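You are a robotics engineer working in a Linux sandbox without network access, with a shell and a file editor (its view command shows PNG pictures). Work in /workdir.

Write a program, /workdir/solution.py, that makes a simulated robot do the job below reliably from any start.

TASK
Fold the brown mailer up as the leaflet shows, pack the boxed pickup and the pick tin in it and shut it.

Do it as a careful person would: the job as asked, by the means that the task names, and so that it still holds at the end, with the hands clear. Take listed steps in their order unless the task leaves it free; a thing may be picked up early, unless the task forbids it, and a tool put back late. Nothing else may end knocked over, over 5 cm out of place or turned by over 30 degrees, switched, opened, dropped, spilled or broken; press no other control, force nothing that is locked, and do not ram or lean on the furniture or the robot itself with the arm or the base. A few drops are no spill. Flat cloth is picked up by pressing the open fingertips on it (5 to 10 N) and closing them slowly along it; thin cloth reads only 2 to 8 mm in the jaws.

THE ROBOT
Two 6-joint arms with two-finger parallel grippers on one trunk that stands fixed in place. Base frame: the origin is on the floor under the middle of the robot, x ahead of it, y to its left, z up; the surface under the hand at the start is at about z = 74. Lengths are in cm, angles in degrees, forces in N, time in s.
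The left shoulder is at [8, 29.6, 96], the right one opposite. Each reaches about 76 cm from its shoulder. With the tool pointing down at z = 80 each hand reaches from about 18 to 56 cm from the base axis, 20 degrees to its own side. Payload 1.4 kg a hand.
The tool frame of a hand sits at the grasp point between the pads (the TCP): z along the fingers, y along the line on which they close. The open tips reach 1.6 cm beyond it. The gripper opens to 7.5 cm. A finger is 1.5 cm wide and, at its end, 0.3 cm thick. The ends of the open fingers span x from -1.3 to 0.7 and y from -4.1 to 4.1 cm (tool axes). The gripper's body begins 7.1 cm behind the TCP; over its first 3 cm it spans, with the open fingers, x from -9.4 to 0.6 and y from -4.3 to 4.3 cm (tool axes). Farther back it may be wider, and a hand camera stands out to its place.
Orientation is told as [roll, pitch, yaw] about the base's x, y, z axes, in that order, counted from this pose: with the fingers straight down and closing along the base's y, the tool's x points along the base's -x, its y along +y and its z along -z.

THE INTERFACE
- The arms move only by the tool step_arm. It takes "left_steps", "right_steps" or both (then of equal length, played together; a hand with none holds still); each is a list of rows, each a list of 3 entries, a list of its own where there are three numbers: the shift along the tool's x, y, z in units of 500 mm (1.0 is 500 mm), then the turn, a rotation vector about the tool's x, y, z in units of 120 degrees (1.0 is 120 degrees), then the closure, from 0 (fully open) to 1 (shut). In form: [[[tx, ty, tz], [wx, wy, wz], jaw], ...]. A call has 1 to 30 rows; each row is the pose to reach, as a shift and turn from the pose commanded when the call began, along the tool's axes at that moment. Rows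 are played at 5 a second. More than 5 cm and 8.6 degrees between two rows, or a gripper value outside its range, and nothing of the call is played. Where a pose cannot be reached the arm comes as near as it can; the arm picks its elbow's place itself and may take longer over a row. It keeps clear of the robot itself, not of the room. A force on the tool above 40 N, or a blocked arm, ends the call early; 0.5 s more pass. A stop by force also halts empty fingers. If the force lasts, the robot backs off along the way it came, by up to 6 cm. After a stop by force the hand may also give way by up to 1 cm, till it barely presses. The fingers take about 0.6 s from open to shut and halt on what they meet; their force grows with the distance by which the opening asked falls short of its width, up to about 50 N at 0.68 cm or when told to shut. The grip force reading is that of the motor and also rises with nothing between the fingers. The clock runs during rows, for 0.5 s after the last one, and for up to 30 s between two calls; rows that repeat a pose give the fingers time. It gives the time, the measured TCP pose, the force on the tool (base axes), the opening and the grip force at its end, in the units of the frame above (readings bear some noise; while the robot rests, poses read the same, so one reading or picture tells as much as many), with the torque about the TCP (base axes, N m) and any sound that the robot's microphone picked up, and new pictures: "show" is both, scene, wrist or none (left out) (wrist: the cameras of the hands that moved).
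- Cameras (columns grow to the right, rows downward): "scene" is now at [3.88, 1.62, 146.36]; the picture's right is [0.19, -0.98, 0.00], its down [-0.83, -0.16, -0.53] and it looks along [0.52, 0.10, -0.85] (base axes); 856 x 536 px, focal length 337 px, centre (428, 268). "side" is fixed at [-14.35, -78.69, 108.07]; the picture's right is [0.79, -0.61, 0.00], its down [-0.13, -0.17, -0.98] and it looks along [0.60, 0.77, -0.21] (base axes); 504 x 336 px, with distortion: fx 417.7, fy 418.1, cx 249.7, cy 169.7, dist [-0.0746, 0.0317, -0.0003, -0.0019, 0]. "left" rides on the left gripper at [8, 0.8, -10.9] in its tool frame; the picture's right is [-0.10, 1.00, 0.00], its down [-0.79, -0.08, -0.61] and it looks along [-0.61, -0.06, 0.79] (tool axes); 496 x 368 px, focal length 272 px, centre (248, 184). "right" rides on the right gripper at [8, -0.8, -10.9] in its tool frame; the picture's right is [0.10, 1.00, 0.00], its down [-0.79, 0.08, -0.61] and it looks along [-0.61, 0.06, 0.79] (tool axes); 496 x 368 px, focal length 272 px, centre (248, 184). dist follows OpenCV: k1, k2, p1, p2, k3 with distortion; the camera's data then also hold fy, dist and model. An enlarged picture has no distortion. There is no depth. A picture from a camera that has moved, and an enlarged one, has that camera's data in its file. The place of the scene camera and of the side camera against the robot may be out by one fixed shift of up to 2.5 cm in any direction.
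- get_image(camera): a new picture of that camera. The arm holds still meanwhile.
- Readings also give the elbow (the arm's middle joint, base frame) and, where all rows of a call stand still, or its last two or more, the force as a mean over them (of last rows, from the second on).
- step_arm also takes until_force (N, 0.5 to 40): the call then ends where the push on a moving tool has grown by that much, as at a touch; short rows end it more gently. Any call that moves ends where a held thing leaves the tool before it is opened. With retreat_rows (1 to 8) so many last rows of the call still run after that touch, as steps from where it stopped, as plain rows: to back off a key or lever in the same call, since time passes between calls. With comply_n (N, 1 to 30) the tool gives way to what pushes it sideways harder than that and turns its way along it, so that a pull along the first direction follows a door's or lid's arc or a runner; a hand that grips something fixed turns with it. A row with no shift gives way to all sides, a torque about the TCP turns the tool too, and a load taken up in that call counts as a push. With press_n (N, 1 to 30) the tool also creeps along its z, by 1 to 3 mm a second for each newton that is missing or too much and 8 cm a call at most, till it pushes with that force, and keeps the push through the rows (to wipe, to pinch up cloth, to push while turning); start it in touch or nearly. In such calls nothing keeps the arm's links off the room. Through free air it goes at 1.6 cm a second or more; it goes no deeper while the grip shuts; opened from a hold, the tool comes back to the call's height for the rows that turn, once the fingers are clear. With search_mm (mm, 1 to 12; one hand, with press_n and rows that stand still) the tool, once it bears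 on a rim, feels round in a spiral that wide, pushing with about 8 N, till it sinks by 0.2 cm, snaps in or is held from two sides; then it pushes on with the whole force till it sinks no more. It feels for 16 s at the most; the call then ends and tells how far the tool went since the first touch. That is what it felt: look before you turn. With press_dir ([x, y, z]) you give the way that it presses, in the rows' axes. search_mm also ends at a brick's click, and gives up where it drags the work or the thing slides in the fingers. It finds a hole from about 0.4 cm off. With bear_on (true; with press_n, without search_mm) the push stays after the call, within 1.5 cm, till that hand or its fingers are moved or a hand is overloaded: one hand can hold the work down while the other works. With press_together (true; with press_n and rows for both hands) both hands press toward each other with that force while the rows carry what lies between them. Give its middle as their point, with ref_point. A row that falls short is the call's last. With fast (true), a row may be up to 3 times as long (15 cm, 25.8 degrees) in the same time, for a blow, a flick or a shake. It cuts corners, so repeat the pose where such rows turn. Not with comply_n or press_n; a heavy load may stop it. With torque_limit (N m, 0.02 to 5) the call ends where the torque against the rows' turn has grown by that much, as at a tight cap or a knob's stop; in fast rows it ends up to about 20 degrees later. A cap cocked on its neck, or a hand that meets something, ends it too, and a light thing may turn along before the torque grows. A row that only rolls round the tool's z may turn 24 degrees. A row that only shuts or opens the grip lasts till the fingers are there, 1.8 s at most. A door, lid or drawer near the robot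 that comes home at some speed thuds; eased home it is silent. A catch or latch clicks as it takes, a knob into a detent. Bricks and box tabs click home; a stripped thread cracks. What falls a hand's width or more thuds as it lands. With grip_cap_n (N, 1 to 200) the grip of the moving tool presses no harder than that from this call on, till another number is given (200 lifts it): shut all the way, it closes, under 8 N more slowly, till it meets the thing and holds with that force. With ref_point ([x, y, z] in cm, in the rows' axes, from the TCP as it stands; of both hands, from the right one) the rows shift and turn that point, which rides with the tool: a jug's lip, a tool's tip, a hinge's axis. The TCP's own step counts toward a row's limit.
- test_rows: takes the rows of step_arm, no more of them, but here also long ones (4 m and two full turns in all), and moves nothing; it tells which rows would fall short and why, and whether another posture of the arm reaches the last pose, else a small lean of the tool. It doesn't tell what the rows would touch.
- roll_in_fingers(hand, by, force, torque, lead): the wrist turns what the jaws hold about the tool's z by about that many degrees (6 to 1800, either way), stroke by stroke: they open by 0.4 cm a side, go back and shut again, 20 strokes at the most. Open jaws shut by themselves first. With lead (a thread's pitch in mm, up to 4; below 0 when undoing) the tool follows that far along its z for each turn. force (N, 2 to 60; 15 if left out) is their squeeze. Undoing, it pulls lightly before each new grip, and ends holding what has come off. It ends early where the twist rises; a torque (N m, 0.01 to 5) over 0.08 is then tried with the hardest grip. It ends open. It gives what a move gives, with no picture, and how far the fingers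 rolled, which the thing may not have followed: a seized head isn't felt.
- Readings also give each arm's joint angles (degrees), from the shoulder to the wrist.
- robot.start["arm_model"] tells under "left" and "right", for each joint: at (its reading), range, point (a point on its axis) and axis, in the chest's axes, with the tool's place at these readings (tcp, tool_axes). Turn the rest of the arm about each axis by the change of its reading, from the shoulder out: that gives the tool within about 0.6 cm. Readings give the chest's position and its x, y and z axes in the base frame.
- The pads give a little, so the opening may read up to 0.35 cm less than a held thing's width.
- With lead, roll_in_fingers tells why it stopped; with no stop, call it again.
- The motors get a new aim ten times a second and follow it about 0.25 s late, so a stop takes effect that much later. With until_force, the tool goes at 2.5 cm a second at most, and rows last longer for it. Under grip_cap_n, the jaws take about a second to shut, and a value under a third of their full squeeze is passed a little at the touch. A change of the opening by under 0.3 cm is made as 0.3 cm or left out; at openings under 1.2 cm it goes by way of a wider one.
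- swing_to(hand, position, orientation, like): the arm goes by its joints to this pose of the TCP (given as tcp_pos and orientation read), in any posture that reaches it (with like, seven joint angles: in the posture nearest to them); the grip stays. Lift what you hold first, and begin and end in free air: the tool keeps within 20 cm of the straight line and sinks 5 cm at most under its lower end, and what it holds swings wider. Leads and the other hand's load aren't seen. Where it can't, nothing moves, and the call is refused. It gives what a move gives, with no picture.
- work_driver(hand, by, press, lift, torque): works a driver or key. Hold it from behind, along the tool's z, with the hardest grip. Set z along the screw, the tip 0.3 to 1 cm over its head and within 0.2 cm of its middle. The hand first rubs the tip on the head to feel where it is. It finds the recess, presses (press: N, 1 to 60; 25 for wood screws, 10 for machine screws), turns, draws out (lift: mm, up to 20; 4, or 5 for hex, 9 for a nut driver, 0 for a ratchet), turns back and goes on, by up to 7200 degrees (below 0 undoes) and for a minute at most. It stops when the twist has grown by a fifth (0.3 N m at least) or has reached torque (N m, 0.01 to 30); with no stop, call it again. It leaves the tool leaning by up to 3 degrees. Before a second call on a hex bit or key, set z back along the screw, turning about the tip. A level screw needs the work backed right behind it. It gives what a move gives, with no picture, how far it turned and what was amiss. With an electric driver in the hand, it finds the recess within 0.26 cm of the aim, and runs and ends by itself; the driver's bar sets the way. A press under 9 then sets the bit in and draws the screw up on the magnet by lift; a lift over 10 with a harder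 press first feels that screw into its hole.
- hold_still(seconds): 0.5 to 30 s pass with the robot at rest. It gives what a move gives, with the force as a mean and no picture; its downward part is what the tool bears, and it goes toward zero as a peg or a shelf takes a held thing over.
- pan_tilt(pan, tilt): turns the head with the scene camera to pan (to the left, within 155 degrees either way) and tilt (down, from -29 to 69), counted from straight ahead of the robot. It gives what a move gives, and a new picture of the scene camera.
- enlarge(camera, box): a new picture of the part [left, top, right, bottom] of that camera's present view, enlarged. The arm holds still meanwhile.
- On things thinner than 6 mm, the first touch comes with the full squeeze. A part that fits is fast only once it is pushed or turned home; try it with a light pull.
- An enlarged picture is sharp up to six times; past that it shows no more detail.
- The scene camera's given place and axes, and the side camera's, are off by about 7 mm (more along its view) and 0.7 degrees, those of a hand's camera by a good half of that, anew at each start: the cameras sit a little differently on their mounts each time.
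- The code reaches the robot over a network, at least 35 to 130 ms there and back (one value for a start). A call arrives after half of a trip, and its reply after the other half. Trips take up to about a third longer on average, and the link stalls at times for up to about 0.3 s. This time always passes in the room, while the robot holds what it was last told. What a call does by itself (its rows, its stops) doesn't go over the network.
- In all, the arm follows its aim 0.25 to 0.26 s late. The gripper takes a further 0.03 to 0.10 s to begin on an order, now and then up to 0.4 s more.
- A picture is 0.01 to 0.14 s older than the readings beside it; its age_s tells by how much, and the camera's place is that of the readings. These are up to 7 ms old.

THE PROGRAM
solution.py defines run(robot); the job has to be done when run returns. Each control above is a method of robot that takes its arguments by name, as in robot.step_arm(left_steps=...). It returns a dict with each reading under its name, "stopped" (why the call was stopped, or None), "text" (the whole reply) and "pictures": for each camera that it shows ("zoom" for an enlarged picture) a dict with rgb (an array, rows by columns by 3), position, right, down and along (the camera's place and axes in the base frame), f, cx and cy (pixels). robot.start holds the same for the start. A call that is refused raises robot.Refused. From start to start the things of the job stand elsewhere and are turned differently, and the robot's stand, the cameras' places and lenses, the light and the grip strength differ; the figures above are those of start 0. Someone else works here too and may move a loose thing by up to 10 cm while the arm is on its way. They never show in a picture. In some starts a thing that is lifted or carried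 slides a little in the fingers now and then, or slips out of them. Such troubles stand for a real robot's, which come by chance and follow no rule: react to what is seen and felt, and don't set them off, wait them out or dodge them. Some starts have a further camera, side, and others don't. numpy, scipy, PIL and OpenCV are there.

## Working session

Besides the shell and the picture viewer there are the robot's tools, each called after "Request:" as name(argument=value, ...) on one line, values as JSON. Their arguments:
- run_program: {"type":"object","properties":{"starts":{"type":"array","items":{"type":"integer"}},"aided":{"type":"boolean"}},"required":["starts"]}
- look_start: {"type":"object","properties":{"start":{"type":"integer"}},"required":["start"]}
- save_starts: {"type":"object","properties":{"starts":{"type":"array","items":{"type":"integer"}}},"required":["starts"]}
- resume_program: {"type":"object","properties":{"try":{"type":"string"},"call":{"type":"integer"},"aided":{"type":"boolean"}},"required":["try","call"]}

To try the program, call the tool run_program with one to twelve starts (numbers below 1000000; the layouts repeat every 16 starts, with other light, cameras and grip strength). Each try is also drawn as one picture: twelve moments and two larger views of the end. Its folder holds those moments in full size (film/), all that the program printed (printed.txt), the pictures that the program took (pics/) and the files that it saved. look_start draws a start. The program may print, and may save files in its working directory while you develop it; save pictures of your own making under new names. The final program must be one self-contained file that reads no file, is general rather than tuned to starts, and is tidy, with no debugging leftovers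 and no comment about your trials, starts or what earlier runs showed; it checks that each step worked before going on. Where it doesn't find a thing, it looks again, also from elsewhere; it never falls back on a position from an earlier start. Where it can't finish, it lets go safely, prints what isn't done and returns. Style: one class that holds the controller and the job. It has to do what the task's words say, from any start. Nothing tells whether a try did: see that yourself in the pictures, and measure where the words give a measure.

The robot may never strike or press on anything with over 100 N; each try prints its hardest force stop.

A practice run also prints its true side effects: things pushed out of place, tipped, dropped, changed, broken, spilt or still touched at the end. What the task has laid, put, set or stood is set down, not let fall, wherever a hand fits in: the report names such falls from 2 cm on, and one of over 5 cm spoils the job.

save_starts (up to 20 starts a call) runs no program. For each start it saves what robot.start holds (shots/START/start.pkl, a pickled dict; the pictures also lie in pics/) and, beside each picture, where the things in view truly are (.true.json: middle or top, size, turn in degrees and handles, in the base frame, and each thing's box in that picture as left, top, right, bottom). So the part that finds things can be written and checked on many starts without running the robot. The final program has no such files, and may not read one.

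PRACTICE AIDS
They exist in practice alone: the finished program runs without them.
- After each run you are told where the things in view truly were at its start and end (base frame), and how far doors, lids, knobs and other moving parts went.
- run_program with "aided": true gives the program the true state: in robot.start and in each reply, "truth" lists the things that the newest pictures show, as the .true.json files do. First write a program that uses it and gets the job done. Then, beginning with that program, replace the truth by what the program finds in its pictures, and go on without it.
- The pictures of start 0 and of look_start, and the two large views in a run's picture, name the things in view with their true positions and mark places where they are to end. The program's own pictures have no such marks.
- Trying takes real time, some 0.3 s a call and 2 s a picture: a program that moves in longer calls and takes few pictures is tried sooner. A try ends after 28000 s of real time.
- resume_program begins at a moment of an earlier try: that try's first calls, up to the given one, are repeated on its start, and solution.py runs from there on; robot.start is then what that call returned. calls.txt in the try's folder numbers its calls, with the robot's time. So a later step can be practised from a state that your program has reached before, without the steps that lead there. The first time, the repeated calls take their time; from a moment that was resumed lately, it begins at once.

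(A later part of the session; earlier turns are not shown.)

```bash
cd /workdir && cat src/30_setup.py src/50_pack.py src/70_job.py src/90_run.py
```

```text
    # ------------------------------------------------------------------ getting ready

    def move_away(self, goals):
        """Raise the hands, then take them to these waypoints."""
        paths = {}
        for hand, goal in goals.items():
            here = self.here(hand)
            paths[hand] = [shifted(here, UP * max(0, TABLE + 13 - here.point[2]), speed=4.5), goal]
        try:
            self.move(paths, grip_cap_n=200)
        except Upset:
            self.move({hand: [goal] for hand, goal in goals.items()})
        for hand in goals:
            (position, axes), (wanted, wanted_axes) = self.read_pose(hand), self.command[hand]
            if np.linalg.norm(position - wanted) > 0.7 or np.linalg.norm(turn_of(axes @ wanted_axes.T)) > 2.5:
                self.command[hand] = position, axes

    def stand_back(self):
        """Take the hands out of the scene camera's view of the table."""
        self.move_away({hand: Way(vec(32, -46 * hand, TABLE + 28), SQUARE @ grip(hand, 70, 30, 0), OPEN, 4.5)
                        for hand in NAME})

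    def park(self, *hands):
        """Take the hands to the mailer's sides, where their cameras see it."""
        origin = self.frame()[0]
        self.move_away({hand: Way(vec(np.clip(origin[0] - 3, 30, 40), origin[1] - 27 * hand, TABLE + 15),
                                  SQUARE @ grip(hand, 168, 10, 0), OPEN, 4.5) for hand in hands or NAME})

    def survey(self):
        """Find the flat blank."""
        for pan in PANS:
            score = self.seek_mailer(pan)
            self.loosen(PLACE, (5, 5, 10))
            if score > 0.35 and self.fit(self.scene_view(self.corners()), WIDE):
                return
        raise Unfinished('the mailer was not found')

    def calibrate(self):
        """Look at the flat blank from many poses, to learn how the hands are off."""
        middle = vec(*np.clip(self.state[BLANK][:2], (34, -7), (40, 7)), TABLE)
        for (ahead, aside, height), *angles in SIGHTS:
            with suppress(Upset):
                self.move({hand: [Way(middle + (ahead, -aside * hand, height), SQUARE @ grip(hand, *angles), OPEN, 4.5)]
                           for hand in NAME})
            for hand in NAME:
                view = self.wrist_view(hand)
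                self.fit_fingertips(view)
                self.fit(view, WIDE)

    def drawback(self, site, hand, place):
        """How badly a place of the mailer suits a step of this hand."""
        def lack(field, need, points):
            return max(0, need - value_at(field, laid_out(points, hand, place)).min())

        awkward = abs(place[0] - site.ahead[1]) + 0.2 * abs(place[1]) + 3 * max(0, -4 - hand * place[1])
        return 10 * (lack(self.support, 1.6, site.borne) + lack(self.clearing, 0, site.clear)) + awkward

    def place_for(self, site, hand):
        places = [vec(x, y, -90) for x in np.arange(site.ahead[0], site.ahead[2] + 0.1, 0.5) for y in range(-12, 13, 2)]
        return min(places, key=lambda place: self.drawback(site, hand, place))

    def choose_lead(self):
        """The hand that has the better room to raise the back wall."""
        return min(NAME, key=lambda hand: sum(self.drawback(site, hand, self.place_for(site, hand))
                                              for site in (FOR_LID, FOR_BACK)))

    def bring_to(self, goal):
        """Slide the mailer until it lies at goal = (x, y, yaw), if it isn't about there.
        Under a lowered lid there is nothing to take it by."""
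        def arrived():
            return (np.abs(offset(goal, self.state[PLACE])) < (1.4, 2.2, 4.5)).all()

        if self.angle('front') <= FRONT_UP:
            self.achieve('slide the blank into reach', arrived, self.slide_blank, goal, tries=10)
        elif self.angle('tuck') < 30 or self.angle('lid') < 12:
            self.achieve('slide the mailer into reach', arrived, self.slide_box, goal, tries=5)

    def slide_box(self, goal):
        """Take the standing front wall between the fingers and slide the mailer by it."""
        start = self.state[PLACE]
        hand = LEFT if start[1] > 2 else RIGHT
        self.take_front_wall(hand)
        for share in np.linspace(0.25, 1, 4):
            self.state[PLACE] = start + share * offset(goal, start)
            self.go(hand, self.by_front_wall(hand, 4.8, 0, 1))
        self.leave_front_wall(hand)

    def stroke(self, goal):
        """Where one stroke toward goal leaves the blank, and the fingertips' tracks and axes for it.
        The farther apart they press, the better the blank turns; but the table has to bear them."""
        origin, frame = self.frame()
        yaw = self.state[BLANK][2]
        wanted = wrap(goal[2] - yaw)
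        sense = 1 if wanted > 0 else -1
        askew = (sense * (yaw + 90) + 62) % 90 - 62
        twist = sense * min(abs(wanted), 52 - askew)
        middles = origin + frame @ MIDDLE, vec(*goal[:2], TABLE) + turn([0, 0, goal[2]]) @ MIDDLE
        across = np.round(frame.T @ turn([0, 0, sense * askew]) @ (0, 1, 0))
        shares = np.linspace(0, 1, int(max(np.linalg.norm(middles[1] - middles[0]), abs(twist) / 4) / 2) + 3)
        course = [(middles[0] + (middles[1] - middles[0]) * share, turn([0, 0, yaw + twist * share]))
                  for share in shares]
        for spread in (15, 13, 11, 8):
            tracks = {hand: [self.on_card(hand, middle - turned @ (hand * spread * across + abs(across[0]) * MIDDLE))
                             for middle, turned in course] for hand in NAME}
            if all(room(hand, [way.point], way.axes) > 8 and value_at(self.support, way.point) > 1
                   for hand, track in tracks.items() for way in track):
                break
        return np.r_[(middles[1] - turn([0, 0, yaw + twist]) @ MIDDLE)[:2], wrap(yaw + twist)], tracks

    @staticmethod
    def on_card(hand, spot):
        """A waypoint with the shut fingers pressed on flat card, leaning clear of the other hand."""
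        axes = SQUARE @ grip(hand, 180, 39, np.interp(spot[0], (26, 32, 54), (18, 0, -25)))
        return Way(spot + UP * (CARD + clearance(axes, 0) - 0.25), axes, 0, 1.3, -7 * UP)

    def slide_blank(self, goal):
        """One stroke toward goal = (x, y, yaw), with a fingertip of each hand pressed evenly on the card."""
        def drag(ways):
            for hand in NAME:
                excess = self.reading[NAME[hand] + '_wrist_force'][2] - 12
                lifts[hand] = np.clip(lifts[hand] + np.clip(excess / 50, -0.1, 0.4), -0.3, 0.8)
            self.move({hand: [shifted(way, lifts[hand] * UP)] for hand, way in ways.items()})

        stop, tracks = self.stroke(goal)
        lifts = dict.fromkeys(NAME, 0.0)
        landing = (10, 4.5, 0), (1.5, 3, 0), (0, 0.7, 0), (0, 0.7, 7)
        self.move({hand: [shifted(track[0], UP * height, speed=speed, force=-force * UP)
                          for height, speed, force in landing] for hand, track in tracks.items()})
        self.glance()
        for i in range(1, len(tracks[RIGHT])):
            ways = {hand: track[i]._replace(force=track[i].force + 4 * unit(track[i].point - track[i - 1].point))
                    for hand, track in tracks.items()}
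            self.state[PLACE] += offset(stop, self.state[PLACE]) / (len(tracks[RIGHT]) - i)
            drag(ways)
        for _ in range(3):
            self.fit(self.follow_mailer())
            miss = offset(stop, self.state[PLACE])
            if (np.abs(miss) < (0.6, 0.6, 1.5)).all() or abs(miss[2]) > 15 or abs(wrap(stop[2] - goal[2])) > 1:
                break
            for hand, way in ways.items():
                more = vec(*miss[:2], 0) + np.cross(UP * np.radians(miss[2]), way.point - self.frame()[0])
                ways[hand] = shifted(way, np.clip(0.8 * more, -2, 2), speed=1)
            drag(ways)
        self.move({hand: self.lift_off(hand, 10) for hand in NAME})

    # ------------------------------------------------------------------ packing

    def locate(self, hand):
        """Where a hand's item lies: by the scene camera, or else by the cameras of the hands."""
        self.stand_back()
        place = self.find_item(hand, self.scene_view())
        for spot in ((30, 40), (45, 35), (30, 15), (42, 5)):
            if place is None:
                self.go(hand, Way(vec(spot[0], -spot[1] * hand, TABLE + 26), SQUARE @ grip(hand, 90, 20, 0), OPEN, 4.5))
                place = self.find_item(hand, self.wrist_view(hand))
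        if place is None:
            raise Unfinished(f'the {ITEM[hand].name} was not found')
        return place

    def on_item(self, hand, place):
        """The waypoint at which the open fingers stand round an item."""
        item = ITEM[hand]
        middle = vec(*place[:2], TABLE + place[3] + item.grip_height)
        radial = atan2(*(middle - shoulder(hand))[1::-1])
        headings = place[2] + vec(0, 180) if item.length else radial + vec(0, 40, -40, 80, -80)
        headings = sorted(headings, key=lambda fin: abs(wrap(fin - radial)))
        options = [tool(fin, back, side) for side in (0, 7, -7, 14, -14) for back in (33, 20, 45) for fin in headings]
        axes = easiest(hand, [middle, middle + 8 * UP], options)
        higher = max(0, clearance(axes, OPEN) + 0.2 - item.grip_height)
        return Way(middle + higher * UP + item.nearer * unit(np.cross(axes[:, 1], -UP)), axes, OPEN, 1.5)

    def look_closely(self, hand, place):
        """An item's place as seen from just above it; from other sides too, if glare hides it."""
        way = self.on_item(hand, place)
        for swing, distance in ((0, 8), (25, 9), (-25, 9), (0, 15)):
            axes = turn(swing * UP) @ way.axes
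            self.go(hand, Way(way.point + UP - distance * axes[:, 2], axes, OPEN, 4.5))
            seen = self.find_item(hand, self.wrist_view(hand))
            if seen is not None:
                return seen
        raise Upset('the item is gone')

    def pick_up(self, hand, place):
        """Take an item, with a look from just above it; returns the waypoint of the grip."""
        for _ in range(4):
            place, before = self.look_closely(hand, place), place
            if np.linalg.norm(place[:2] - before[:2]) < 2.5:
                break
        way = self.on_item(hand, place)
        self.go(hand, shifted(way, UP - 4 * way.axes[:, 2], speed=3), way)
        self.go(hand, *[way._replace(gap=0)] * 3, grip_cap_n=15)
        if not self.holds_item(hand):
            raise Upset('the grip missed')
        self.carrying[hand] = way._replace(gap=0)
        return self.carrying[hand]

    def holds_item(self, hand):
        return abs(self.width(hand) - ITEM[hand].width + 0.1) < 0.5

    def set_down(self, hand, way):
        self.go(hand, shifted(way, 1.7 * UP, speed=1.5), way._replace(speed=0.5))
        self.carrying.clear()
        way = way._replace(gap=self.width(hand) + 0.8)
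        self.go(hand, way, way, way, shifted(way, 3.5 * UP, speed=1.5))

    def put_back(self, hand):
        """Take an item that is still in the hand back to where it lay, unless it is down in the mailer."""
        here, start = self.here(hand), self.carrying[hand]
        if self.holds_item(hand) and not (np.abs(self.tip(hand)[0]) < (9, 5.6, 4.5)).all():
            self.go(hand, *[shifted(way, UP * (TABLE + 10.5 - way.point[2]), speed=2) for way in (here, start)])
            self.set_down(hand, start)

    def leeway(self, hand):
        """For each cell of the map, how far an item there keeps from the sliding card and the working hands."""
        (origin, frame), yaw, card = self.frame(), self.state[PLACE][2], np.vstack(OUTLINE)
        middles = origin + frame @ MIDDLE, vec(*self.place_for(FOR_LID, self.lead)[:2], 0) + SQUARE @ MIDDLE
        zones = [np.vstack([middle + (card - MIDDLE) @ turn(UP * (yaw + twist)).T
                            for middle in middles for twist in np.linspace(0, wrap(-90 - yaw), 9)])]
        zones += [laid_out([*site.low, *card[:, :2]], worker, self.place_for(site, worker))
                  for *_, worker, site in self.stages()]
        return distance_to(filled(map(cells_of, zones))) - np.hypot(ITEM[hand].length, ITEM[hand].width) / 2 - 3

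    def spot_aside(self, hand):
        """The best place for an item to wait, well on the table and in its hand's reach."""
        reach = np.linalg.norm((MAP - shoulder(hand))[..., :2], axis=2)
        safe = (self.support > 6) & (self.clearing > 9) & (reach < 55) & (MAP[..., 0] > 30)
        costs = np.linalg.norm(MAP[..., :2] - (42, -40 * hand), axis=2) + 10 * np.maximum(3 - self.leeway(hand), 0)
        return MAP[safe][costs[safe].argmin()] if safe.any() else None

    def out_of_the_way(self, hand):
        spot, leeway = self.spot_aside(hand), self.leeway(hand)
        return spot is None or value_at(leeway, self.locate(hand)) > min(0, value_at(leeway, spot) - 3)

    def clear_table(self):
        for hand in NAME:
            self.achieve(f'set the {ITEM[hand].name} aside', lambda: self.out_of_the_way(hand), self.set_aside, hand)

    def set_aside(self, hand):
        spot = self.spot_aside(hand)
        held = self.pick_up(hand, self.locate(hand))
        aside = held._replace(point=spot + ITEM[hand].grip_height * UP, axes=tool(-20 * hand, backward(held.axes)))
        self.go(hand, shifted(held, CARRY * UP), shifted(aside, CARRY * UP, speed=2))
        self.set_down(hand, aside)

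    def packed(self, hand):
        origin, frame = self.frame()
        inside = [origin + frame @ (x, y, ITEM[hand].height) for x in (-7.5, 7.5) for y in (-4.5, 4.5)]
        for camera in (None, -hand):
            view = self.wrist_view(camera) if camera else self.mailer_view()
            window = filled([project(view, inside)], view['rgb'].shape[:2])
            if window.any() and self.colours(view)[hand][window].mean() > 0.025:
                return True
        return False

    def pack(self, hand):
        """Carry an item low to the mailer's side, lift it in there, clear of the lid, and set it down."""
        item = ITEM[hand]
        held = self.pick_up(hand, self.locate(hand))
        axes, (x, y), height = grip(hand, 90, backward(held.axes), 0), item.berth, item.grip_height + CARD
        self.go(hand, shifted(held, CARRY * UP), self.at((20 * hand, -2, height + CARRY), axes, 0, 2),
                self.at((20 * hand, -2, height + 8.7), axes))
        self.fit(self.follow_mailer())
        self.go(hand, self.at((x, -2, height + 8.7), axes), self.at((x, y, height + 8.2), axes))
        self.set_down(hand, self.at((x, y, height), axes))
        self.go(hand, self.at((x, y - 2, 12), axes, self.gap[hand], 2))

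    # ------------------------------------------------------------------ the job

    def withdraw(self):
        """Set down or let go what the hands hold, and draw them back along their fingers."""
        for hand in list(self.carrying):
            with suppress(Upset):
                self.put_back(hand)
        self.carrying.clear()
        for hand in NAME:
            gap = min(OPEN, self.width(hand) + 1.5) if self.width(hand) > 0.15 else 0
            here = self.here(hand)._replace(gap=gap, speed=1.5)
            with suppress(Upset):
                self.go(hand, here, here, shifted(here, UP - 7 * here.axes[:, 2]))

    def achieve(self, task, done, step, argument, site=None, tries=4):
        """Do a step, with the mailer where that needs it, and look, until it is done."""
        for _ in range(tries):
            if done():
                return
            if site:
                self.bring_to(self.place_for(site, argument))
            try:
                step(argument)
            except Upset:
                self.withdraw()
            self.look()
        if not done():
            raise Unfinished(f'could not {task}')

    def prepare(self):
        self.survey()
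        self.calibrate()
        self.stand_back()
        self.map_table(self.scene_view())
        self.lead = self.choose_lead()
        self.clear_table()
        self.bring_to(self.place_for(FOR_LID, self.lead))
        self.calibrate()
        self.clear_table()
        self.look()

    def stages(self):
        """Each task in its turn: its words, its test, the step for it, its hand and the site that it needs."""
        lead, angle = self.lead, self.angle
        yield 'raise the back wall', lambda: angle('back') > 65, self.raise_back, lead, FOR_LID
        yield 'crease the back wall', lambda: angle('back') > 86, self.crease_back, lead, FOR_BACK
        yield ('stand the back wall upright', lambda: angle(('wing', lead)) < 6 and angle('back') + angle('lid') < 95,
               self.straighten_wing, lead, FOR_BACK)
        yield 'raise the front wall', lambda: angle('front') > FRONT_UP, self.raise_front, lead, FOR_BOX
        for hand in NAME:
            yield (f'splay the {NAME[hand]} front ear', lambda: angle(('front ear', hand)) < -5,
                   self.splay_ear, hand, FOR_BOX)
        yield ('crease the front wall', lambda: self.front_creased and angle('front') > 78,
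               self.raise_front, lead, FOR_BOX)
        for hand in (lead, -lead):
            yield (f'fold the {NAME[hand]} ears in', lambda: all(angle(ear) > EAR_IN for ear in EARS if ear[1] == hand),
                   self.fold_ears, hand, FOR_EARS)
        for hand in (lead, -lead):
            yield f'fold and lock the {NAME[hand]} side', lambda: hand in self.locked, self.fold_side, hand, FOR_SIDE
        for hand in NAME:
            yield f'pack the {ITEM[hand].name}', lambda: self.packed(hand), self.pack, hand, FOR_BOX
        yield 'fold the tuck flap', lambda: angle('tuck') > 60, self.fold_tuck, RIGHT, FOR_BOX
        for hand in NAME:
            yield f'fold the {NAME[hand]} wing', lambda: angle(('wing', hand)) > 86, self.fold_wing, hand, FOR_BOX
        yield 'shut the lid', lambda: angle('lid') > 84, self.shut_lid, RIGHT, FOR_BOX

    def run(self):
        finished = 0
        try:
            self.prepare()
            for stage in self.stages():
                self.achieve(*stage)
                finished += 1
        except (Unfinished, Upset, ValueError, cv2.error) as trouble:
            self.withdraw()
            print(f'Stopped: {trouble}.')
            print('Not done:', ', '.join([task for task, *_ in self.stages()][finished:]))


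def run(robot):
    MailerJob(robot).run()
```

```bash
cd /workdir && cat src/40_fold.py
```

```text
    # ------------------------------------------------------------------ folding

    def angle(self, panel):
        return self.state[BLANK][2 + INDEX[panel]]

    def place_of(self, panel, angles=()):
        """A panel's rotation and shift in the mailer's frame, with some creases set anew."""
        blank = np.r_[0, 0, 0, self.state[BLANK][3:]]
        for name, value in dict(angles).items():
            blank[2 + INDEX[name]] = value
        turns, shifts = shape_of(blank)
        return turns[INDEX[panel]], shifts[INDEX[panel]] - TABLE * UP

    def hold_down(self, hand, spot, axes, gap=0.0, force=16, height=11, brace=0):
        """Press fingertips on flat card, lightly at first and then by what that felt like;
        brace is how hard they also pull it toward the front."""
        touch = vec(*spot, CARD + clearance(axes, gap) - 0.2)
        self.go(hand, self.at((*spot, height), axes, gap, 4.5), self.at(touch + 1.5 * UP, axes, gap),
                self.at(touch, axes, gap, 0.7), self.at(touch, axes, gap, 0.5, (0, 0, -10)))
        more = np.clip(force - 10, force - 3 - self.force(hand), 29 - self.force(hand))
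        self.go(hand, self.at(touch, axes, gap, 0.5, (0, -brace, -10 - more)))
        self.glance()

    def lift_off(self, hand, height=11):
        point, axes = self.tip(hand)
        return [self.at(point + UP * 1.5, axes, self.gap[hand], 1),
                self.at((*point[:2], max(height, point[2] + 2)), axes, self.gap[hand])]

    def by_flap(self, flap, reach, height, side, speed, inward=0, down=0):
        """A waypoint for the shut fingers' leading corner, reach outward of a flap's crease."""
        crease, outward, lean = flap
        axes = lean(side)
        return self.at(crease + (reach + 0.3) * outward + (height + clearance(axes, 0)) * UP, axes, 0, speed,
                       -inward * outward - down * UP)

    def pry_up(self, hand, flap, length, force=9, last=40):
        """Push on a flat flap's edge and raise it by friction, so that its crease sets a little."""
        self.go(hand, self.by_flap(flap, length + 0.7, 1.5, -5, 3),
                self.by_flap(flap, length + 0.7, -0.1, -5, 0.5, 0, 11),
                self.by_flap(flap, length - 0.4, -0.1, -5, 0.7, force, 11),
                self.by_flap(flap, length - 0.4, -0.1, -5, 0.25, force, 3))
        path = [self.by_flap(flap, (length - 0.4) * cos(angle), (length - 0.4) * sin(angle), -5, 0.4,
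                             force * cos(angle), force * sin(angle) - 3) for angle in np.linspace(0, last, 5)[1:]]
        self.go(hand, *path, *path[-1:] * 3)
        self.go(hand, self.by_flap(flap, length + 1.5, length * sin(last), 10, 1))

    def slip_under(self, hand, flap, length):
        """Feel for the table beside a pried flap, and slide under the flap just clear of the table's friction."""
        self.go(hand, self.by_flap(flap, length + 1.2, 1.5, 40, 2), self.by_flap(flap, length + 1, 0, 40, 0.7),
                self.by_flap(flap, length + 1, 0, 40, 0.5, 0, 6))
        point, axes = self.tip(hand)
        wanted = point[2] + 0.47
        height = wanted - clearance(axes, 0)
        self.go(hand, self.by_flap(flap, length + 1, height, 40, 0.5))
        height += wanted - self.tip(hand)[0][2]
        self.go(hand, self.by_flap(flap, length + 0.7, height, 40, 0.5),
                self.by_flap(flap, length - 1.6, height + 0.35, 52, 0.7))

    def riding(self, panel, point, axes, angles):
        """The pose in the mailer's frame of something that is fixed to a panel, told in flat coordinates."""
        turned, shift = self.place_of(panel, angles)
        return turned @ point + shift, turned @ axes

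    def behind_lid(self, hand, angle, tilt=0, aside=7, speed=1.5, radius=6.2):
        """A waypoint for the shut fingers behind the lid, with the back wall at angle and the floor
        tilted up about the front crease. The lid's own crease gives a little."""
        lean = angle + tilt
        axes = grip(hand, 90, np.interp(lean, (0, 30, 90, 140), (10, 7, 2, -5)),
                    np.interp(lean, (45, 75, 110, 140, 150), (78, 65, 45, 33, 22)))
        lid = angle + np.interp(radius, (0, 6.2), (0, min(8, 0.3 * lean)))
        point = vec(hand * aside, 11.28 + 6.9 * cos(angle) + radius * cos(lid) + 0.4 * sin(lid),
                    6.9 * sin(angle) + radius * sin(lid) - 0.4 * cos(lid))
        point = turn([tilt, 0, 0]) @ point + (0, -5.64, CARD / 2)
        return self.at(point, axes, 0, speed)

    def roll_up(self, flap, length, first, last, push=3):
        """Waypoints that raise a flap's lifted edge by friction and then push on its face."""
        crease, outward, lean = flap
        path = []
        for angle in np.linspace(first, last, 10):
            axes = lean(np.interp(angle, (25, 80), (8, 30)))
            along = cos(angle) * outward + sin(angle) * UP
            onward = cos(angle) * UP - sin(angle) * outward
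            by_edge = (length * along + min(1.6, length * sin(angle) - 0.5) * axes[:, 2]
                       + 0.7 * axes[:, 1] * np.sign(axes[:, 1] @ outward))
            by_face = (length - 1.3) * along - 0.5 * onward
            point = by_edge + (by_face - by_edge) * np.interp(angle, (60, 90), (0, 1))
            force = 2.5 * onward - np.interp(angle, (10, 70), (push, 0)) * along
            path.append(self.at(crease + point + CARD / 2 * UP, axes, 0, 0.8, force))
        return path

    def behind_ear(self, hand, wall, angle, radius=3.9, speed=1.0, push=2.0):
        """A waypoint for the shut fingers on the outer face of a standing wall's ear. They push low and rise,
        or the wall would lean in and dig the ear into the side."""
        toward = 1 if wall == 'front' else -1
        along, onward = vec(hand * cos(angle), toward * sin(angle), 0), vec(-hand * sin(angle), toward * cos(angle), 0)
        lean = 90 - self.angle(wall)
        height = max(1.2, 1.5 + radius * sin(min(angle, 90)) * sin(max(lean, 10)))
        point = vec(9 * hand, -toward * (5.64 + height * sin(lean)), height) + radius * along - 0.6 * onward
        if wall == 'back':
            axes = grip(hand, 90, np.interp(angle, (20, 75, 130), (5, 28, 42)), np.interp(angle, (75, 130), (60, 50)))
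        else:
            axes = grip(hand, 180, 40, np.interp(angle, (30, 110), (-18, 0)))
        return self.at(point, axes, 0, speed, push * onward)

    def rolling(self, hand, outer, top, inner, radius, lean, gap):
        """A waypoint with the inner fingertip on a side's inner wall, when its creases stand at these angles."""
        def toward(angle):
            return vec(hand * cos(angle), 0, sin(angle))

        onward = toward(outer + top + inner + 90)
        point = (vec(9.33 * hand, 1.9, CARD / 2) + 6.9 * toward(outer) + 0.69 * toward(outer + top)
                 + radius * toward(outer + top + inner) - 0.25 * onward + gap / 2 * toward(-lean))
        push = np.interp(top + inner, (40, 60, 145, 165), (0, 2, 2, 0))
        return self.at(point, grip(hand, 90, np.interp(outer, (6, 60), (15, 44)), lean), gap, 1, push * onward)

    def on_ear(self, hand, wall, angle, gap, above=0.0, speed=1.0):
        ear, toward = (wall + ' ear', hand), 1 if wall == 'back' else -1
        point, _ = self.riding(ear, vec(12 * hand, 9.8 * toward, 0), np.eye(3), {wall: angle, ear: 88})
        back = angle - 40 if wall == 'back' else 114 - max(angle, 76)
        return self.at(point + above * UP, grip(hand, 90, back, 0), gap, speed)

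    def square_wall(self, hand, wall):
        """Take a wall by its ear, stand it up until the ear meets the floor, and ease it back a little.
        Leaning out, it would raise its ears against a side's top; leaning in, it would stand under that."""
        first = self.angle(wall)
        self.go(hand, self.on_ear(hand, wall, first, 3.5, 7, 4), self.on_ear(hand, wall, first, 3.5, 0, 1.5))
        self.shut(hand, self.on_ear(hand, wall, first, 0), 30)
        self.go(hand, *[self.on_ear(hand, wall, angle, 0, 0, 0.6) for angle in np.linspace(first, 97, 4)[1:]])
        (point, axes), outward = self.tip(hand), 1 if wall == 'front' else -1
        crease, asked, eased = vec(0, -5.64 * outward, CARD / 2), 0, 0
        while eased < 3.4 and asked < 11:
            asked += 4.2 - eased
            swing = turn([outward * asked, 0, 0])
            self.go(hand, self.at(crease + swing @ (point - crease), swing @ axes, 0, 0.3))
            eased = outward * turn_of(self.tip(hand)[1] @ axes.T)[0]
        self.go(hand, *[self.at(*self.tip(hand), 3.5)] * 3, self.on_ear(hand, wall, 87, 3.5, 7, 2))
        self.expect({wall: 87})

    def astride(self, hand, height, gap, force=0, speed=0.6, lean=0):
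        """A waypoint with the fingers on both faces of a side and the palm over its top."""
        point = (hand * (9.5 - max(gap, 1) / 2 - 4 * sin(min(lean, 0))), 1.9, height)
        return self.at(point, grip(hand, 90, 44, lean), gap, speed, -force * UP)._replace(part=PALM)

    def press_tabs(self, hand):
        """Close a rolled side. Its tabs drag on the floor, so the hand rolls outward, which lifts the inner
        finger. Then the palm presses on its top, and the jaws draw the tabs over their slots, until they click."""
        before = self.clicks
        for height, gap, lean in ((2.7, 3.2, -6), (2.8, 2.6, -6), (2.9, 2.1, -3),
                                  (3, 1.6, 0), (3, 1.2, 3), (3, 0.75, 3)):
            self.go(hand, *[self.astride(hand, height, gap, lean=lean)] * 2, grip_cap_n=25)
        for gap, force in ((1.3, 3), (1.3, 12), (0.75, 12), (0.75, 18), (1.5, 22), (0.75, 22), (1.3, 26)):
            if self.clicks == before:
                self.go(hand, *[self.astride(hand, 2.3, gap, force)] * 3, grip_cap_n=30)
        if self.clicks > before:
            self.locked.add(hand)
            self.go(hand, *[self.astride(hand, 3, 1.8)] * 3, *[self.astride(hand, 2.3, 1.8, 18)] * 4)
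        self.go(hand, self.astride(hand, 3, self.gap[hand], 0, 1.5))

    def reaching(self, hand, points, fin, back, side):
        """The least backward lean, from back on, at which a hand reaches these points of the mailer's frame."""
        origin, frame = self.frame()
        points = [origin + frame @ point for point in points]
        return next((lean for lean in range(back, 50, 3)
                     if room(hand, points, frame @ grip(hand, fin, lean, side)) > 12), 50)

    def get_under_lid(self, hand):
        """Pry a wing up a little and slide the fingers under it."""
        back = self.reaching(-hand, [vec(0.5 * hand, 18.5, z) for z in (0, 8)], 90, 25, 15)
        self.hold_down(-hand, (0.5 * hand, 18.5), grip(-hand, 90, back, 15), height=8)
        back = self.reaching(hand, [vec(13 * hand, 18.7, z) for z in (0, 6)], 90, 18, -5)
        flap = (vec(8.2 * hand, 18.7, 0), vec(hand, 0, 0), lambda side: grip(hand, 90, back, side))
        self.go(hand, self.by_flap(flap, 7, 6, 0, 4.5))
        for _ in range(3):
            self.pry_up(hand, flap, 5.85)
            if self.raised(hand, ('wing', hand), 12) > 6:
                break
        self.slip_under(hand, flap, 5.85)
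        self.go(-hand, *self.lift_off(-hand, 5))

    def tilt_floor(self, hand):
        """With the fingers under the lid, tilt the floor against the held front wall, so that that crease sets."""
        self.expect({'back': 6})
        self.hold_down(-hand, (5 * hand, -7.1), grip(-hand, 180, 30, 15), 0, 21, 5)
        tilting = [self.behind_lid(hand, min(10, tilt / 2), tilt, 9) for tilt in (8, 15, 22, 30, 38, 45)]
        self.go(hand, self.behind_lid(hand, 2, 5, 12.3, 1), self.behind_lid(hand, 3, 6, 9, 1), *tilting)
        self.wait(8)
        self.go(hand, *tilting[-2::-1])
        self.go(-hand, *self.lift_off(-hand, 7))
        self.expect({'front': 20, 'back': 10, 'lid': 3})

    def hold_side(self, hand):
        """Hold the mailer down by a flat side, out of the way of the lid."""
        self.hold_down(hand, (18.5 * hand, 0), grip(hand, 180, 38, 0), OPEN, 22, 8)

    def raise_back(self, hand):
        """Sweep the back wall over, in two goes, for the holding hand has to get out of the lid's way."""
        if self.angle('back') < 25:
            self.get_under_lid(hand)
            self.tilt_floor(hand)
            self.hold_down(-hand, (4 * hand, -2), grip(-hand, 180, 28, -14), height=7)
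            self.go(hand, *[self.behind_lid(hand, angle, 0, 9) for angle in range(15, 101, 10)])
            self.wait(4)
            self.go(hand, *[self.behind_lid(hand, angle, 0, 9) for angle in (90, 75, 60, 48)])
            self.go(-hand, *self.lift_off(-hand, 7))
            self.expect({'back': 52})
        else:
            self.go(hand, *[self.behind_lid(hand, self.angle('back') - 10, 0, aside, 3) for aside in (17.5, 9)])
        self.hold_side(-hand)
        sweep = [self.behind_lid(hand, angle, 0, np.interp(angle, (55, 100), (9, 6))) for angle in range(55, 146, 10)]
        self.go(hand, *sweep)
        self.wait(10)
        self.go(hand, *sweep[-2:1:-1], self.behind_lid(hand, 72, aside=17))
        self.move({each: self.lift_off(each) for each in NAME})
        self.expect({'back': 82, 'lid': 0})

    def crease_back(self, hand):
        """Press the back wall nearly flat, so that it will stay upright."""
        self.hold_side(-hand)
        first = self.angle('back') - 10
        self.expect({'back': 97, 'lid': 0, 'front': 18, **{('back ear', side): -35 for side in NAME}})
        self.go(hand, self.behind_lid(hand, first, aside=17.5, speed=4.5),
                self.behind_lid(hand, first, aside=6, speed=3),
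                *[self.behind_lid(hand, angle, aside=6) for angle in (90, 100, 115)])
        self.go(hand, *[self.behind_lid(hand, angle, 0, 6, 1, -5.9 / cos(angle) - 6.9)._replace(force=-force * UP)
                        for angle, force in ((122, 2), (130, 4), (140, 8), (148, 12), (155, 15))])
        self.wait(12)
        self.go(hand, *[self.behind_lid(hand, angle, 0, 6, 1, -0.7) for angle in (145, 130, 115, 100, 88)])
        self.go(hand, self.behind_lid(hand, 85, 0, 17.5, 3, 0))
        self.go(-hand, *self.lift_off(-hand))

    def by_end(self, flap, angles, gap, above=0.0, speed=1.5):
        """A waypoint with the end of a wing or a front ear between the jaws, for these angles of its creases."""
        name, hand = flap
        creases, toward, along = (('back', 'lid', flap), 1, 18) if name == 'wing' else (('front', flap), -1, 9.3)
        axes = turn([-90 * toward, 0, 0]) @ grip(hand, 180, 30, 0)
        point = vec(12.8 * hand, toward * (along + above), 0)
        return self.at(*self.riding(flap, point, axes, zip(creases, angles)), gap, speed)

    def straighten_wing(self, hand):
        """Bend the pried wing back, or it would be in the way of the side; and stand the back wall up by it."""
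        wing = ('wing', hand)
        self.hold_side(-hand)
        first = self.angle('back'), self.angle('lid'), self.angle(wing)
        above = self.by_end(wing, first, 5, 5)
        self.go(hand, shifted(above, (0, -6 * hand, 1), speed=4.5), above, self.by_end(wing, first, 5))
        self.shut(hand, self.by_end(wing, first, 0), 40)
        self.expect({'back': 80, 'lid': 0, wing: 0, **{('back ear', side): -20 for side in NAME}})
        self.go(hand, *[self.by_end(wing, angles, 0) for angles in ((108, 0, 5), (118, 0, -12), (118, 0, -24))])
        self.wait(3)
        self.go(hand, *[self.by_end(wing, angles, 0) for angles in ((118, 0, -12), (105, 0, -2), (80, 0, -2))])
        self.go(hand, *[self.by_end(wing, (80, 0, -2), 3)] * 3, self.at((18 * hand, 5, 14), grip(hand, 170, 30, 0), 3))
        self.go(-hand, *self.lift_off(-hand))

    def on_front(self, hand, angle, force=0):
        """A waypoint with the shut fingers on the front wall's outer face; they push as steeply as friction allows."""
        point = vec(2 * hand, -5.64 - 5.9 * cos(angle) - 0.4 * sin(angle),
                    CARD / 2 + 5.9 * sin(angle) - 0.4 * cos(angle))
        axes = grip(hand, 180, 35, np.interp(angle, (110, 140), (-30, -39)))
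        return self.at(point, axes, 0, 0.8, force * vec(0, sin(158 - angle), -cos(158 - angle)))

    def raise_front(self, hand):
        """Push the front wall over until its ears meet the sides; if it stands already, press it nearly flat."""
        def push(*ways):
            to_holder = self.frame()[1] @ (-2 * hand, 0, 0)
            self.go(hand, *[way._replace(force=way.force + to_holder) for way in ways])

        first = self.angle('front')
        self.hold_down(-hand, (-2.3 * hand, 2.6), grip(-hand, 180, 42, -9), 0, 24, brace=3)
        flap = (vec(2 * hand, -5.64, 0), vec(0, -1, 0), lambda side: grip(hand, 180, 33, -side))
        self.go(hand, self.by_flap(flap, 7.5, 9, 5, 4.5), self.by_flap(flap, 7.5, 1 if first < 50 else 3, 5, 1.5))
        push(*self.roll_up(flap, 6.81, min(first + 3, 22 if first < 50 else 45), 100), self.on_front(hand, 115, 4))
        self.expect({'front': 112})
        self.glance()
        last = 115
        for angle, force in ((124, 5), (132, 7), (141, 11), (149, 14), (155, 15)) if first > FRONT_UP else ():
            if self.force(hand) < 28:
                push(self.on_front(hand, angle, force))
                last = angle
        if self.tip(hand)[0][2] < 5.9 * sin(137):
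            self.front_creased = True
        self.wait(12)
        self.go(hand, *[self.on_front(hand, angle) for angle in np.linspace(last - 10, 0.52 * last, 6)])
        for each in (hand, -hand):
            self.go(each, *self.lift_off(each))
        self.expect({'front': 0.59 * last, **{('front ear', side): -30 * self.front_creased for side in NAME}})

    def splay_ear(self, hand):
        """Bend a front ear outward. In line with its wall, it would jam on the side when that is pressed over."""
        ear = ('front ear', hand)
        self.hold_down(-hand, (-4 * hand, -1), grip(-hand, 180, 20, 0), 0, 20, 13)
        first = self.angle('front'), self.angle(ear)
        self.go(hand, self.by_end(ear, (80, first[1]), 4, 7, 4.5),
                self.by_end(ear, first, 4, 4), self.by_end(ear, first, 4))
        self.shut(hand, self.by_end(ear, first, 0), 40)
        self.expect({'front': 76, ear: -18})
        self.go(hand, *[self.by_end(ear, angles, 0) for angles in ((97, 0), (103, -20), (103, -45))])
        self.wait(4)
        self.go(hand, *[self.by_end(ear, angles, 0) for angles in ((100, -20), (85, -15))])
        self.go(hand, *[self.by_end(ear, (85, -15), 3.5)] * 3, self.by_end(ear, (85, -15), 3.5, 7, 2.5))
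        self.go(-hand, *self.lift_off(-hand))

    def fold_ears(self, hand):
        self.hold_down(-hand, (-4 * hand, -1), grip(-hand, 180, 20, 0), 0, 20, 13)
        for wall in ('back', 'front'):
            ear = (wall + ' ear', hand)
            if self.angle(ear) > EAR_IN:
                continue
            first = min(self.angle(ear), 0) - 24
            self.unsure.add(ear)
            outside = self.behind_ear(hand, wall, first + 3, 7, 3, 0)
            self.go(hand, shifted(outside, (0, -3 * hand, 9), speed=4.5), outside,
                    self.behind_ear(hand, wall, first, push=0),
                    *[self.behind_ear(hand, wall, angle) for angle in np.linspace(first + 25, 155, 12)])
            self.wait(6)
            back = [self.behind_ear(hand, wall, angle, push=0) for angle in (140, 120, 100, 80, 65)]
            self.go(hand, *back, shifted(back[-1], (0, -7 * hand, 5), speed=3))
            self.expect({ear: 88})
        for each in (hand, -hand):
            self.go(each, *self.lift_off(each, 13))

    def fold_side(self, hand):
        """Go under a side's end, stand its outer wall up, roll the inner wall over the ears and lock it."""
        def flap(y):
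            return vec(16.3 * hand, y, 0), vec(hand, 0, 0), lambda side: grip(hand, 90, 15, side)

        parts = [(part, hand) for part in ('outer', 'top', 'inner')]
        self.hold_down(-hand, (-4.5 * hand, -2.5), grip(-hand, 90, 17, 10), 0, 20, 13)
        self.go(hand, self.by_flap(flap(0), 8, 9, 0, 4.5))
        for _ in range(3 if sum(map(self.angle, parts)) < 25 else 0):
            self.pry_up(hand, flap(0), 7.28, 9, 52)
            if self.raised(hand, parts[2], 14) > 6:
                break
        if not self.locked and self.angle(parts[0]) < 25:
            for wall in ('front', 'back'):
                self.square_wall(hand, wall)
        self.expect(dict(zip(parts, (50, 50, 45))), 30)
        self.go(hand, self.by_flap(flap(1.9), 8.5, 9, 20, 4.5), grip_cap_n=200)
        self.slip_under(hand, flap(1.9), 7.2)
        self.go(hand, *[self.rolling(hand, *stage) for stage in ROLL])
        for _ in range(2):
            if hand not in self.locked:
                self.press_tabs(hand)
        if hand in self.locked:
            self.go(hand, self.astride(hand, 3, 1, 0, 1.5)._replace(gap=3),
                    self.astride(hand, 11, 1, 0, 2)._replace(gap=3))
            self.expect({'front': 89, 'back': 89, **dict(zip(parts, (90, 86, 94)))}, 1)
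        else:
            self.go(hand, *[self.rolling(hand, *stage) for stage in ROLL[:4:-1]], grip_cap_n=200)
        self.go(-hand, *self.lift_off(-hand))
```

```bash
cd /workdir && cat src/60_close.py; cat dev/job.py; cat dev/mk
```

```text
    # ------------------------------------------------------------------ shutting

    def on_lid(self, point, axes, gap, speed, force):
        """A waypoint by the open lid, which leans as the back wall does; it is told as if both stood upright."""
        tipped = turn([self.angle('back') - 90, 0, 0])
        return self.at(HINGE + tipped @ (point - HINGE), tipped @ axes, gap, speed, tipped @ force)

    def by_lid_side(self, hand, aside, gap, speed=2.0, force=(0, 0, 0)):
        """A waypoint with the fingers on both faces of the upright lid and its flat wing."""
        return self.on_lid(vec(hand * aside, 5.64, 10.3), grip(hand, 180, 65, 0), gap, speed, force)

    def behind_tuck(self, hand, angle, push=0.0, speed=1.0):
        """A waypoint on the tuck flap's outer face; the push draws the fingertips toward its edge, so aim short."""
        radius = np.interp(angle, (40, 85), (5.2, 4))
        along, onward = vec(0, -sin(angle), cos(angle)), vec(0, -cos(angle), -sin(angle))
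        axes = grip(hand, 180, 52, np.interp(angle, (70, 170), (-3, -32)))
        point = vec(-2.5 * hand, 5.64, 18.04) + radius * along - 0.5 * onward
        return self.on_lid(point, axes, 0, speed, push * onward)

    def behind_wing(self, hand, angle, radius=4.6, push=0.0, speed=1.0):
        along, onward = vec(hand * cos(angle), -sin(angle), 0), vec(-hand * sin(angle), -cos(angle), 0)
        axes = grip(hand, 90, np.interp(angle, (20, 75, 150), (11, 28, 50)), 62)
        point = vec(8.2 * hand, 5.64, 12.1) + radius * along - 0.6 * onward
        return self.on_lid(point, axes, 0, speed, push * onward)

    def by_front_wall(self, hand, height, gap, speed=2.0, ahead=0.0, force=0.0):
        lean = turn([90 - self.angle('front'), 0, 0])
        point = lean @ (3.5 * hand, ahead, height) - (0, 5.64, 0)
        return self.at(point, lean @ grip(hand, 180, 30, 0), gap, speed, -force * UP)

    def take_front_wall(self, hand):
        self.go(hand, self.by_front_wall(hand, 12, 3.5, 4.5, -3), self.by_front_wall(hand, 8.3, 3.5))
        self.glance()
        self.go(hand, self.by_front_wall(hand, 4.8, 3.5))
        self.go(hand, *[self.by_front_wall(hand, 4.8, 0)] * 2, grip_cap_n=25)

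    def leave_front_wall(self, hand):
        self.go(hand, *[self.by_front_wall(hand, 4.8, 3)] * 3, self.by_front_wall(hand, 8.3, 3),
                self.by_front_wall(hand, 12, 3, 3, -3))

    def over_corner(self, hand, lid, along, gap, lean, force=1.5, speed=1.0):
        """A waypoint with the far fingertip on the lid, along from its hinge, and the near one before the tuck."""
        outward = vec(0, cos(lid), sin(lid))
        far = HINGE + (hand, 0, 0) + along * vec(0, -sin(lid), cos(lid)) + 0.3 * outward
        between = far - gap / 2 * vec(0, cos(lean), -sin(lean))
        return self.at(between, grip(hand, 180, 35, lean), gap, speed, -force * UP)

    def squeezing(self, hand, lid, tuck=118, radius=4.1):
        """over_corner() with the near fingertip folding the tuck, so that the two pushes balance."""
        lean = np.interp(lid, (0, 35, 62), (0, 3, -22))
        slope = 90 - lid - lean
        along, gap = 11 - radius * sin(tuck - slope) / sin(slope), radius * sin(tuck) / sin(slope) + 0.4
        return self.over_corner(hand, lid, along, gap, lean, 5)

    def fold_tuck(self, hand):
        """Fold the tuck flap, but not so far that it loses its spring: that is what keeps the lid shut."""
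        self.unsure.add('tuck')
        self.go(-hand, self.by_lid_side(-hand, 18, 4, 4.5))
        self.glance()
        self.go(-hand, self.by_lid_side(-hand, 7.1, 4))
        self.go(-hand, *[self.by_lid_side(-hand, 7.1, 0)] * 2, grip_cap_n=40)
        behind = self.behind_tuck(hand, -18, speed=2)
        self.go(hand, shifted(behind, (-3, -11 * hand, 3), speed=4.5),
                shifted(behind, 3 * UP), behind)
        for angle in np.linspace(10, 125, 9):
            push = np.interp(angle, (10, 50, 100), (4, 5, 4))
            self.move({hand: [self.behind_tuck(hand, angle, push=push)],
                       -hand: [self.by_lid_side(-hand, 7.1, 0, force=vec(0, 0.7 * push * cos(angle), 0))]})
        self.wait(8)
        back = [self.behind_tuck(hand, angle) for angle in (110, 90, 70, 55)]
        self.move({hand: back + [shifted(back[-1], (0, -10 * hand, 3), speed=3)],
                   -hand: [self.by_lid_side(-hand, 7.1, 0)]})
        self.go(-hand, *[self.by_lid_side(-hand, 7.1, 3)] * 3, self.by_lid_side(-hand, 18, 3))
        self.expect({'tuck': 76})

    def fold_wing(self, hand):
        self.unsure.add(('wing', hand))
        self.take_front_wall(-hand)
        self.go(-hand, self.by_front_wall(-hand, 4.8, 0, force=6))
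        outside = self.behind_wing(hand, -22, 8, speed=3)
        self.go(hand, shifted(outside, (0, -3 * hand, 3), speed=4.5), outside, self.behind_wing(hand, -22),
                *[self.behind_wing(hand, angle, push=1 + angle / 60) for angle in range(5, 171, 15)])
        self.wait(10)
        back = [self.behind_wing(hand, angle) for angle in (150, 130, 110, 90, 70)]
        self.go(hand, *back, shifted(back[-1], (0, -8 * hand, 3), speed=3))
        self.leave_front_wall(-hand)
        self.expect({('wing', hand): 95})

    def shut_lid(self, hand):
        """Lower the lid with the tuck flap squeezed in, so that it enters behind the front wall; then press it home."""
        first = min(self.angle('lid'), 54) - 6
        entry = [self.over_corner(hand, first, along, gap, min(0, -first / 2), force)
                 for along, gap, force in ((12, 5.4, 2), (11, 5.4, 3), (10, 5, 4))]
        above = shifted(entry[0], 2.5 * UP, speed=3, force=(0, 0, 0))
        self.go(hand, shifted(above, (-2, -14 * hand, 0), speed=4.5), above, grip_cap_n=20)
        self.glance()
        self.go(hand, *entry,
                *[self.squeezing(hand, lid) for lid in (2, 8, 16, 24, 35, 42, 48, 54, 58, 62) if lid >= first],
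                *[self.over_corner(hand, lid, 6.2, gap, lean, force) for lid, gap, lean, force in
                  ((64, 5.5, -4, 4), (66, OPEN, 0, 4), (78, OPEN, 0, 4), (88, OPEN, 0, 5), (90, OPEN, 0, 10))])
        self.wait(10)
        self.go(hand, self.over_corner(hand, 80, 6.2, OPEN, 0, 0))
        self.go(hand, *self.lift_off(hand, 20))
        self.expect({'lid': 90, 'tuck': 90})

class Job(Dev):
    strict=0; inject=True; stage=''; last={}; bias=0; give_up=3
    def call(s, control, **k):
        r=MailerJob.call(s,control,**k); s.calls+=1; s.take(r)
        if r.get('stopped') and ('held thing' not in r['stopped'] or s.carrying): print('  STOP',s.calls,s.where(),r['stopped'][:70])
        h=re.findall('heard:(.*)',r['text'])
        if h: print('  heard',s.calls,s.where(),h[0][:40])
        if 'out of reach' in r['text'] and control=='step_arm': print('  SHORT',s.calls,s.where(),'|'.join(l[:12]+l[l.find('('):][:100] for l in r['text'].split('\n') if 'short' in l))
        return r
    watch=(); watching=()
    def move(s,paths,**k):
        try: super().move(paths,**k)
        finally:
            w=s.where(2)
            if s.watch and w.split(':')[0] in s.watching: s.show(list(paths)[0])
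    split=0
    def go(s,h,*w,**k):
        n=s.split if s.split and s.where().split(':')[0] in s.watching else len(w)
        for i in range(0,len(w),n): s.move({h:w[i:i+n]},**k)
    def show(s,h):
                w=s.where(); s.fresh=set(); s.scene_view(s.frame()[0]+vec([-12,-22,0],[22,22,0],[0,0,16])); a=s.true_angles(); m=s.T['brown mailer']; F=s.frame()[1]
                o=s.true_place()-s.state[54:57]
                print('  ',s.calls,w[:4]+w[w.find(':'):],'RL'[h<0],s.tip(h)[0].round(1),'F',(vec(*s.reading[NAME[h]+'_wrist_force'])@F).round(),*(['H',(vec(*s.reading[NAME[-h]+'_wrist_force'])@F).round()] if getattr(s,'both',0) else ['w',s.width(h)]),' '.join(('%s=%.1f' if n in('front','back') else '%s=%.0f')%(short(n),a[n]) for n in [n if n in a else (n,s.side) for n in s.watch]),
                      'off %.1f %.1f %.0f'%(*(vec(*o[:2],0)@F)[:2],wrap(o[2])) if max(abs(o[0]),abs(o[1]),abs(wrap(o[2]))/4)>.25 else '','tilt %.0f'%m['tilt'] if m['tilt']>1.5 else '')
                s.ckpt('c%d'%s.calls,0)
    def wait(s,t):
        super().wait(t)
        if s.watch and s.where().split(':')[0] in s.watching: s.show(s.side)
    def where(s,*_):
        import traceback
        f=[x for x in traceback.extract_stack() if x.name not in('where','show','call','move','go','shut','wait','rows_to','play','<dictcomp>','move_away')][-1]; return '%s:%d'%(f.name,f.lineno)
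    def err(s):
        if 'brown mailer' not in s.T: return ''
        e=s.state[54:57]-s.true_place(); e[2]=wrap(e[2]); return 'err %.1f %.1f %.1f'%tuple(e)
    def map_table(s,v):
        super().map_table(v); s.record('survey',[v]); print('edge %.1f'%MAP[:,150,0][s.support[:,150]>0].min(),end=' ',) if 0 else print('edge %.1f'%MAP[:,150,0][s.support[:,150]>0].min())
    def calibrate(s):
        super().calibrate(); s.scene_view(s.corners()); s.bias=0; e=s.state[54:57]-s.true_place(); e[2]=wrap(e[2]); s.bias=e
    def choose_lead(s):
        s.lead=super().choose_lead(); P=['%g,%g'%tuple(s.place_for(x[-1],x[-2])[:2]) for x in s.stages()]; print('plan',s.lead,*['%d:%s'%(i+1,p) for i,p in enumerate(P) if not i or p!=P[i-1]]); return s.lead
    def find_item(s,h,v,*a):
        r=super().find_item(h,v,*a); t=s.T.get(ITEM[h].name)
        if v['hand'] or r is None:
            s.record('item%d'%h,[v]); b=s.bias+np.zeros(3)
            if r is None or t is None or np.abs(r[:2]-t['centre'][:2]-b[:2]).max()>.6: print('  item',h,None if r is None or t is None else vec(*r[:2]-t['centre'][:2]-b[:2],(r[2]-t['yaw']+90)%180-90 if h<0 else 0).round(1))
        return r
    sliding=None
    def stroke(s,g):
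        r=super().stroke(g); s.sliding=r[0]; return r
    def find_mailer(s,*a):
        r=super().find_mailer(*a); s.dbg3=r[1]; return r
    def fit(s,*a):
        r=super().fit(*a); s.shares=(getattr(s,'shares',[])+[r])[-3:]
        if s.where_fn()=='slide_blank':
            m=s.sliding-s.state[54:57]; m[2]=wrap(m[2]); t=s.sliding-s.true_place(); t[2]=wrap(t[2]); bad=np.abs((t-m)*(1,1,.3)).max()>.7
            s.dbg2.append('%s%s F%.0f,%.0f'%(m.round(1),'/%s! %.2f'%(t.round(1),s.dbg3) if bad else '',*[s.reading[NAME[h]+'_wrist_force'][2] for h in NAME]))
        return r
    def where_fn(s):
        import sys; return sys._getframe(2).f_code.co_name
    def hold_down(s,h,*a,**k):
        r=super().hold_down(h,*a,**k); F=np.linalg.norm(s.reading[NAME[h]+'_wrist_force'])
        if F>30 or F<8: print('  hold',s.calls,s.stage,'%.0f'%F)
        return r
    def slide_blank(s,*a):
        s.dbg2=[]; super().slide_blank(*a); print('  miss',*s.dbg2[:2],'..%d'%len(s.dbg2) if len(s.dbg2)>2 else '')
    def slip_under(s,h,*a):
        super().slip_under(h,*a); F=s.force(h)
        if F>9: print('  under',s.calls,'F%.0f'%F,s.tip(h)[0].round(1))
    def withdraw(s):
        import sys; print('  upset',sys.exc_info()[1],'w',s.width(1),s.width(-1)); super().withdraw()
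    def set_down(s,h,w):
        wd=s.width(h); super().set_down(h,w)
    def glance(s):
        try: super().glance()
        except Upset: print('  MOVED',s.calls,s.where(),s.err()); raise
        if s.stage=='slide_blank': s.dbg2.append('F%.0f,%.0f'%tuple(s.reading[NAME[h]+'_wrist_force'][2] for h in NAME))
        e=s.state[54:57]-s.true_place()
        if s.T['brown mailer']['tilt']<2 and (np.abs(e[:2]).max()>.45 or abs(wrap(e[2]))>1.5): print('  glance',s.calls,s.err())
    def mailer_view(s):
        s.lastview=super().mailer_view(); return s.lastview
    def raised(s,h,p,a):
        s.fresh=set(); r=super().raised(h,p,a); print('  pried',short(p),'%.0f/%.0f'%(r,s.true_angles()[p])); return r
    def refresh(s,panels=TRUE):
        for n in panels:
            if 'brown mailer '+TRUE[n] not in s.fresh and n not in('front','back'): s.scene_view(s.outlines(s.state[BLANK])[INDEX[n]].mean(0)[None])
    def record(s,tag,views):
        super().record(tag,views); f='rec_%02d.pkl'%s.nrec; r=pickle.load(open(f,'rb')); r['fresh']=[n for n in TRUE if 'brown mailer '+TRUE[n] in s.fresh]; r['bias']=s.bias; r['panels']=getattr(s,'panels',()); pickle.dump(r,open(f,'wb'))
    def find_angles(s,views,panels):
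        s.refresh(panels); s.panels=set(panels); s.record(('look ' if len(views)>2 else 'raised ')+s.stage,views); super().find_angles(views,panels)
    def look(s):
        s.fresh=set(); super().look(); A=s.true_angles(); m=s.T['brown mailer']; e=s.err(); out=[]
        for n,a in A.items():
            b=s.angle(n); fresh='brown mailer '+TRUE[n] in s.fresh; off=fresh and abs(a-b)>(12 if 'ear' in n[0] else 3.5)
            if off and abs(a-s.last.get((n,'t'),999))>3 or abs(b-s.last.get(n,0))>3.5: out.append('%s=%.0f%s'%(short(n),b,'/%.0f!'%a if off else '')); s.last={**s.last,n:b,(n,'t'):a}
        if s.stage[:3]!='set': print('%s %d'%(s.stage,s.calls),'(%.1f %.1f %.0f)'%(*m['centre'][:2],m['yaw']),e if max(abs(float(x))*w for x,w in zip(e.split()[1:],(1,1,.3)))>.35 else '','' if s.shares[0]>.4 and min(s.shares)>0 else 'fit %s'%vec(*s.shares).round(1),'TILT' if m['tilt']>3 else '',*out)
    def achieve(s,trouble,done,step,a,place=None,tries=4):
        def named(x): s.side=a; s.stage=step.__name__+('RL'[a<0] if isinstance(a,int) else ''); step(x)
        super().achieve(trouble,done,named,a,place,tries=tries if tries>4 else min(tries,s.give_up))
    def ckpt(s,tag,txt=1):
        pickle.dump({k:v for k,v in s.__dict__.items() if k not in('robot','lastview')},open('ck_%s.pkl'%tag,'wb')); txt and _print('CALL',s.calls,file=open('ck_%s.txt'%tag,'w'))
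def work(d,first=0,last=99):
    try:
        if not first: d.prepare()
        for i,stage in enumerate(d.stages(),1):
            if first<=i<=last: d.ckpt(str(i)); d.achieve(*stage)
        last>90 and print('END',d.calls,[d.T[i.name]['centre'] for i in ITEM.values()])
    except (Unfinished,Upset) as t:
        print('NOT DONE',t); raise Abort
#!/bin/bash
cd /workdir; cat src/[0-8]*.py dev/harness.py dev/job.py dev/$1.py dev/tail.py > solution.py; python3 -m py_compile solution.py
```

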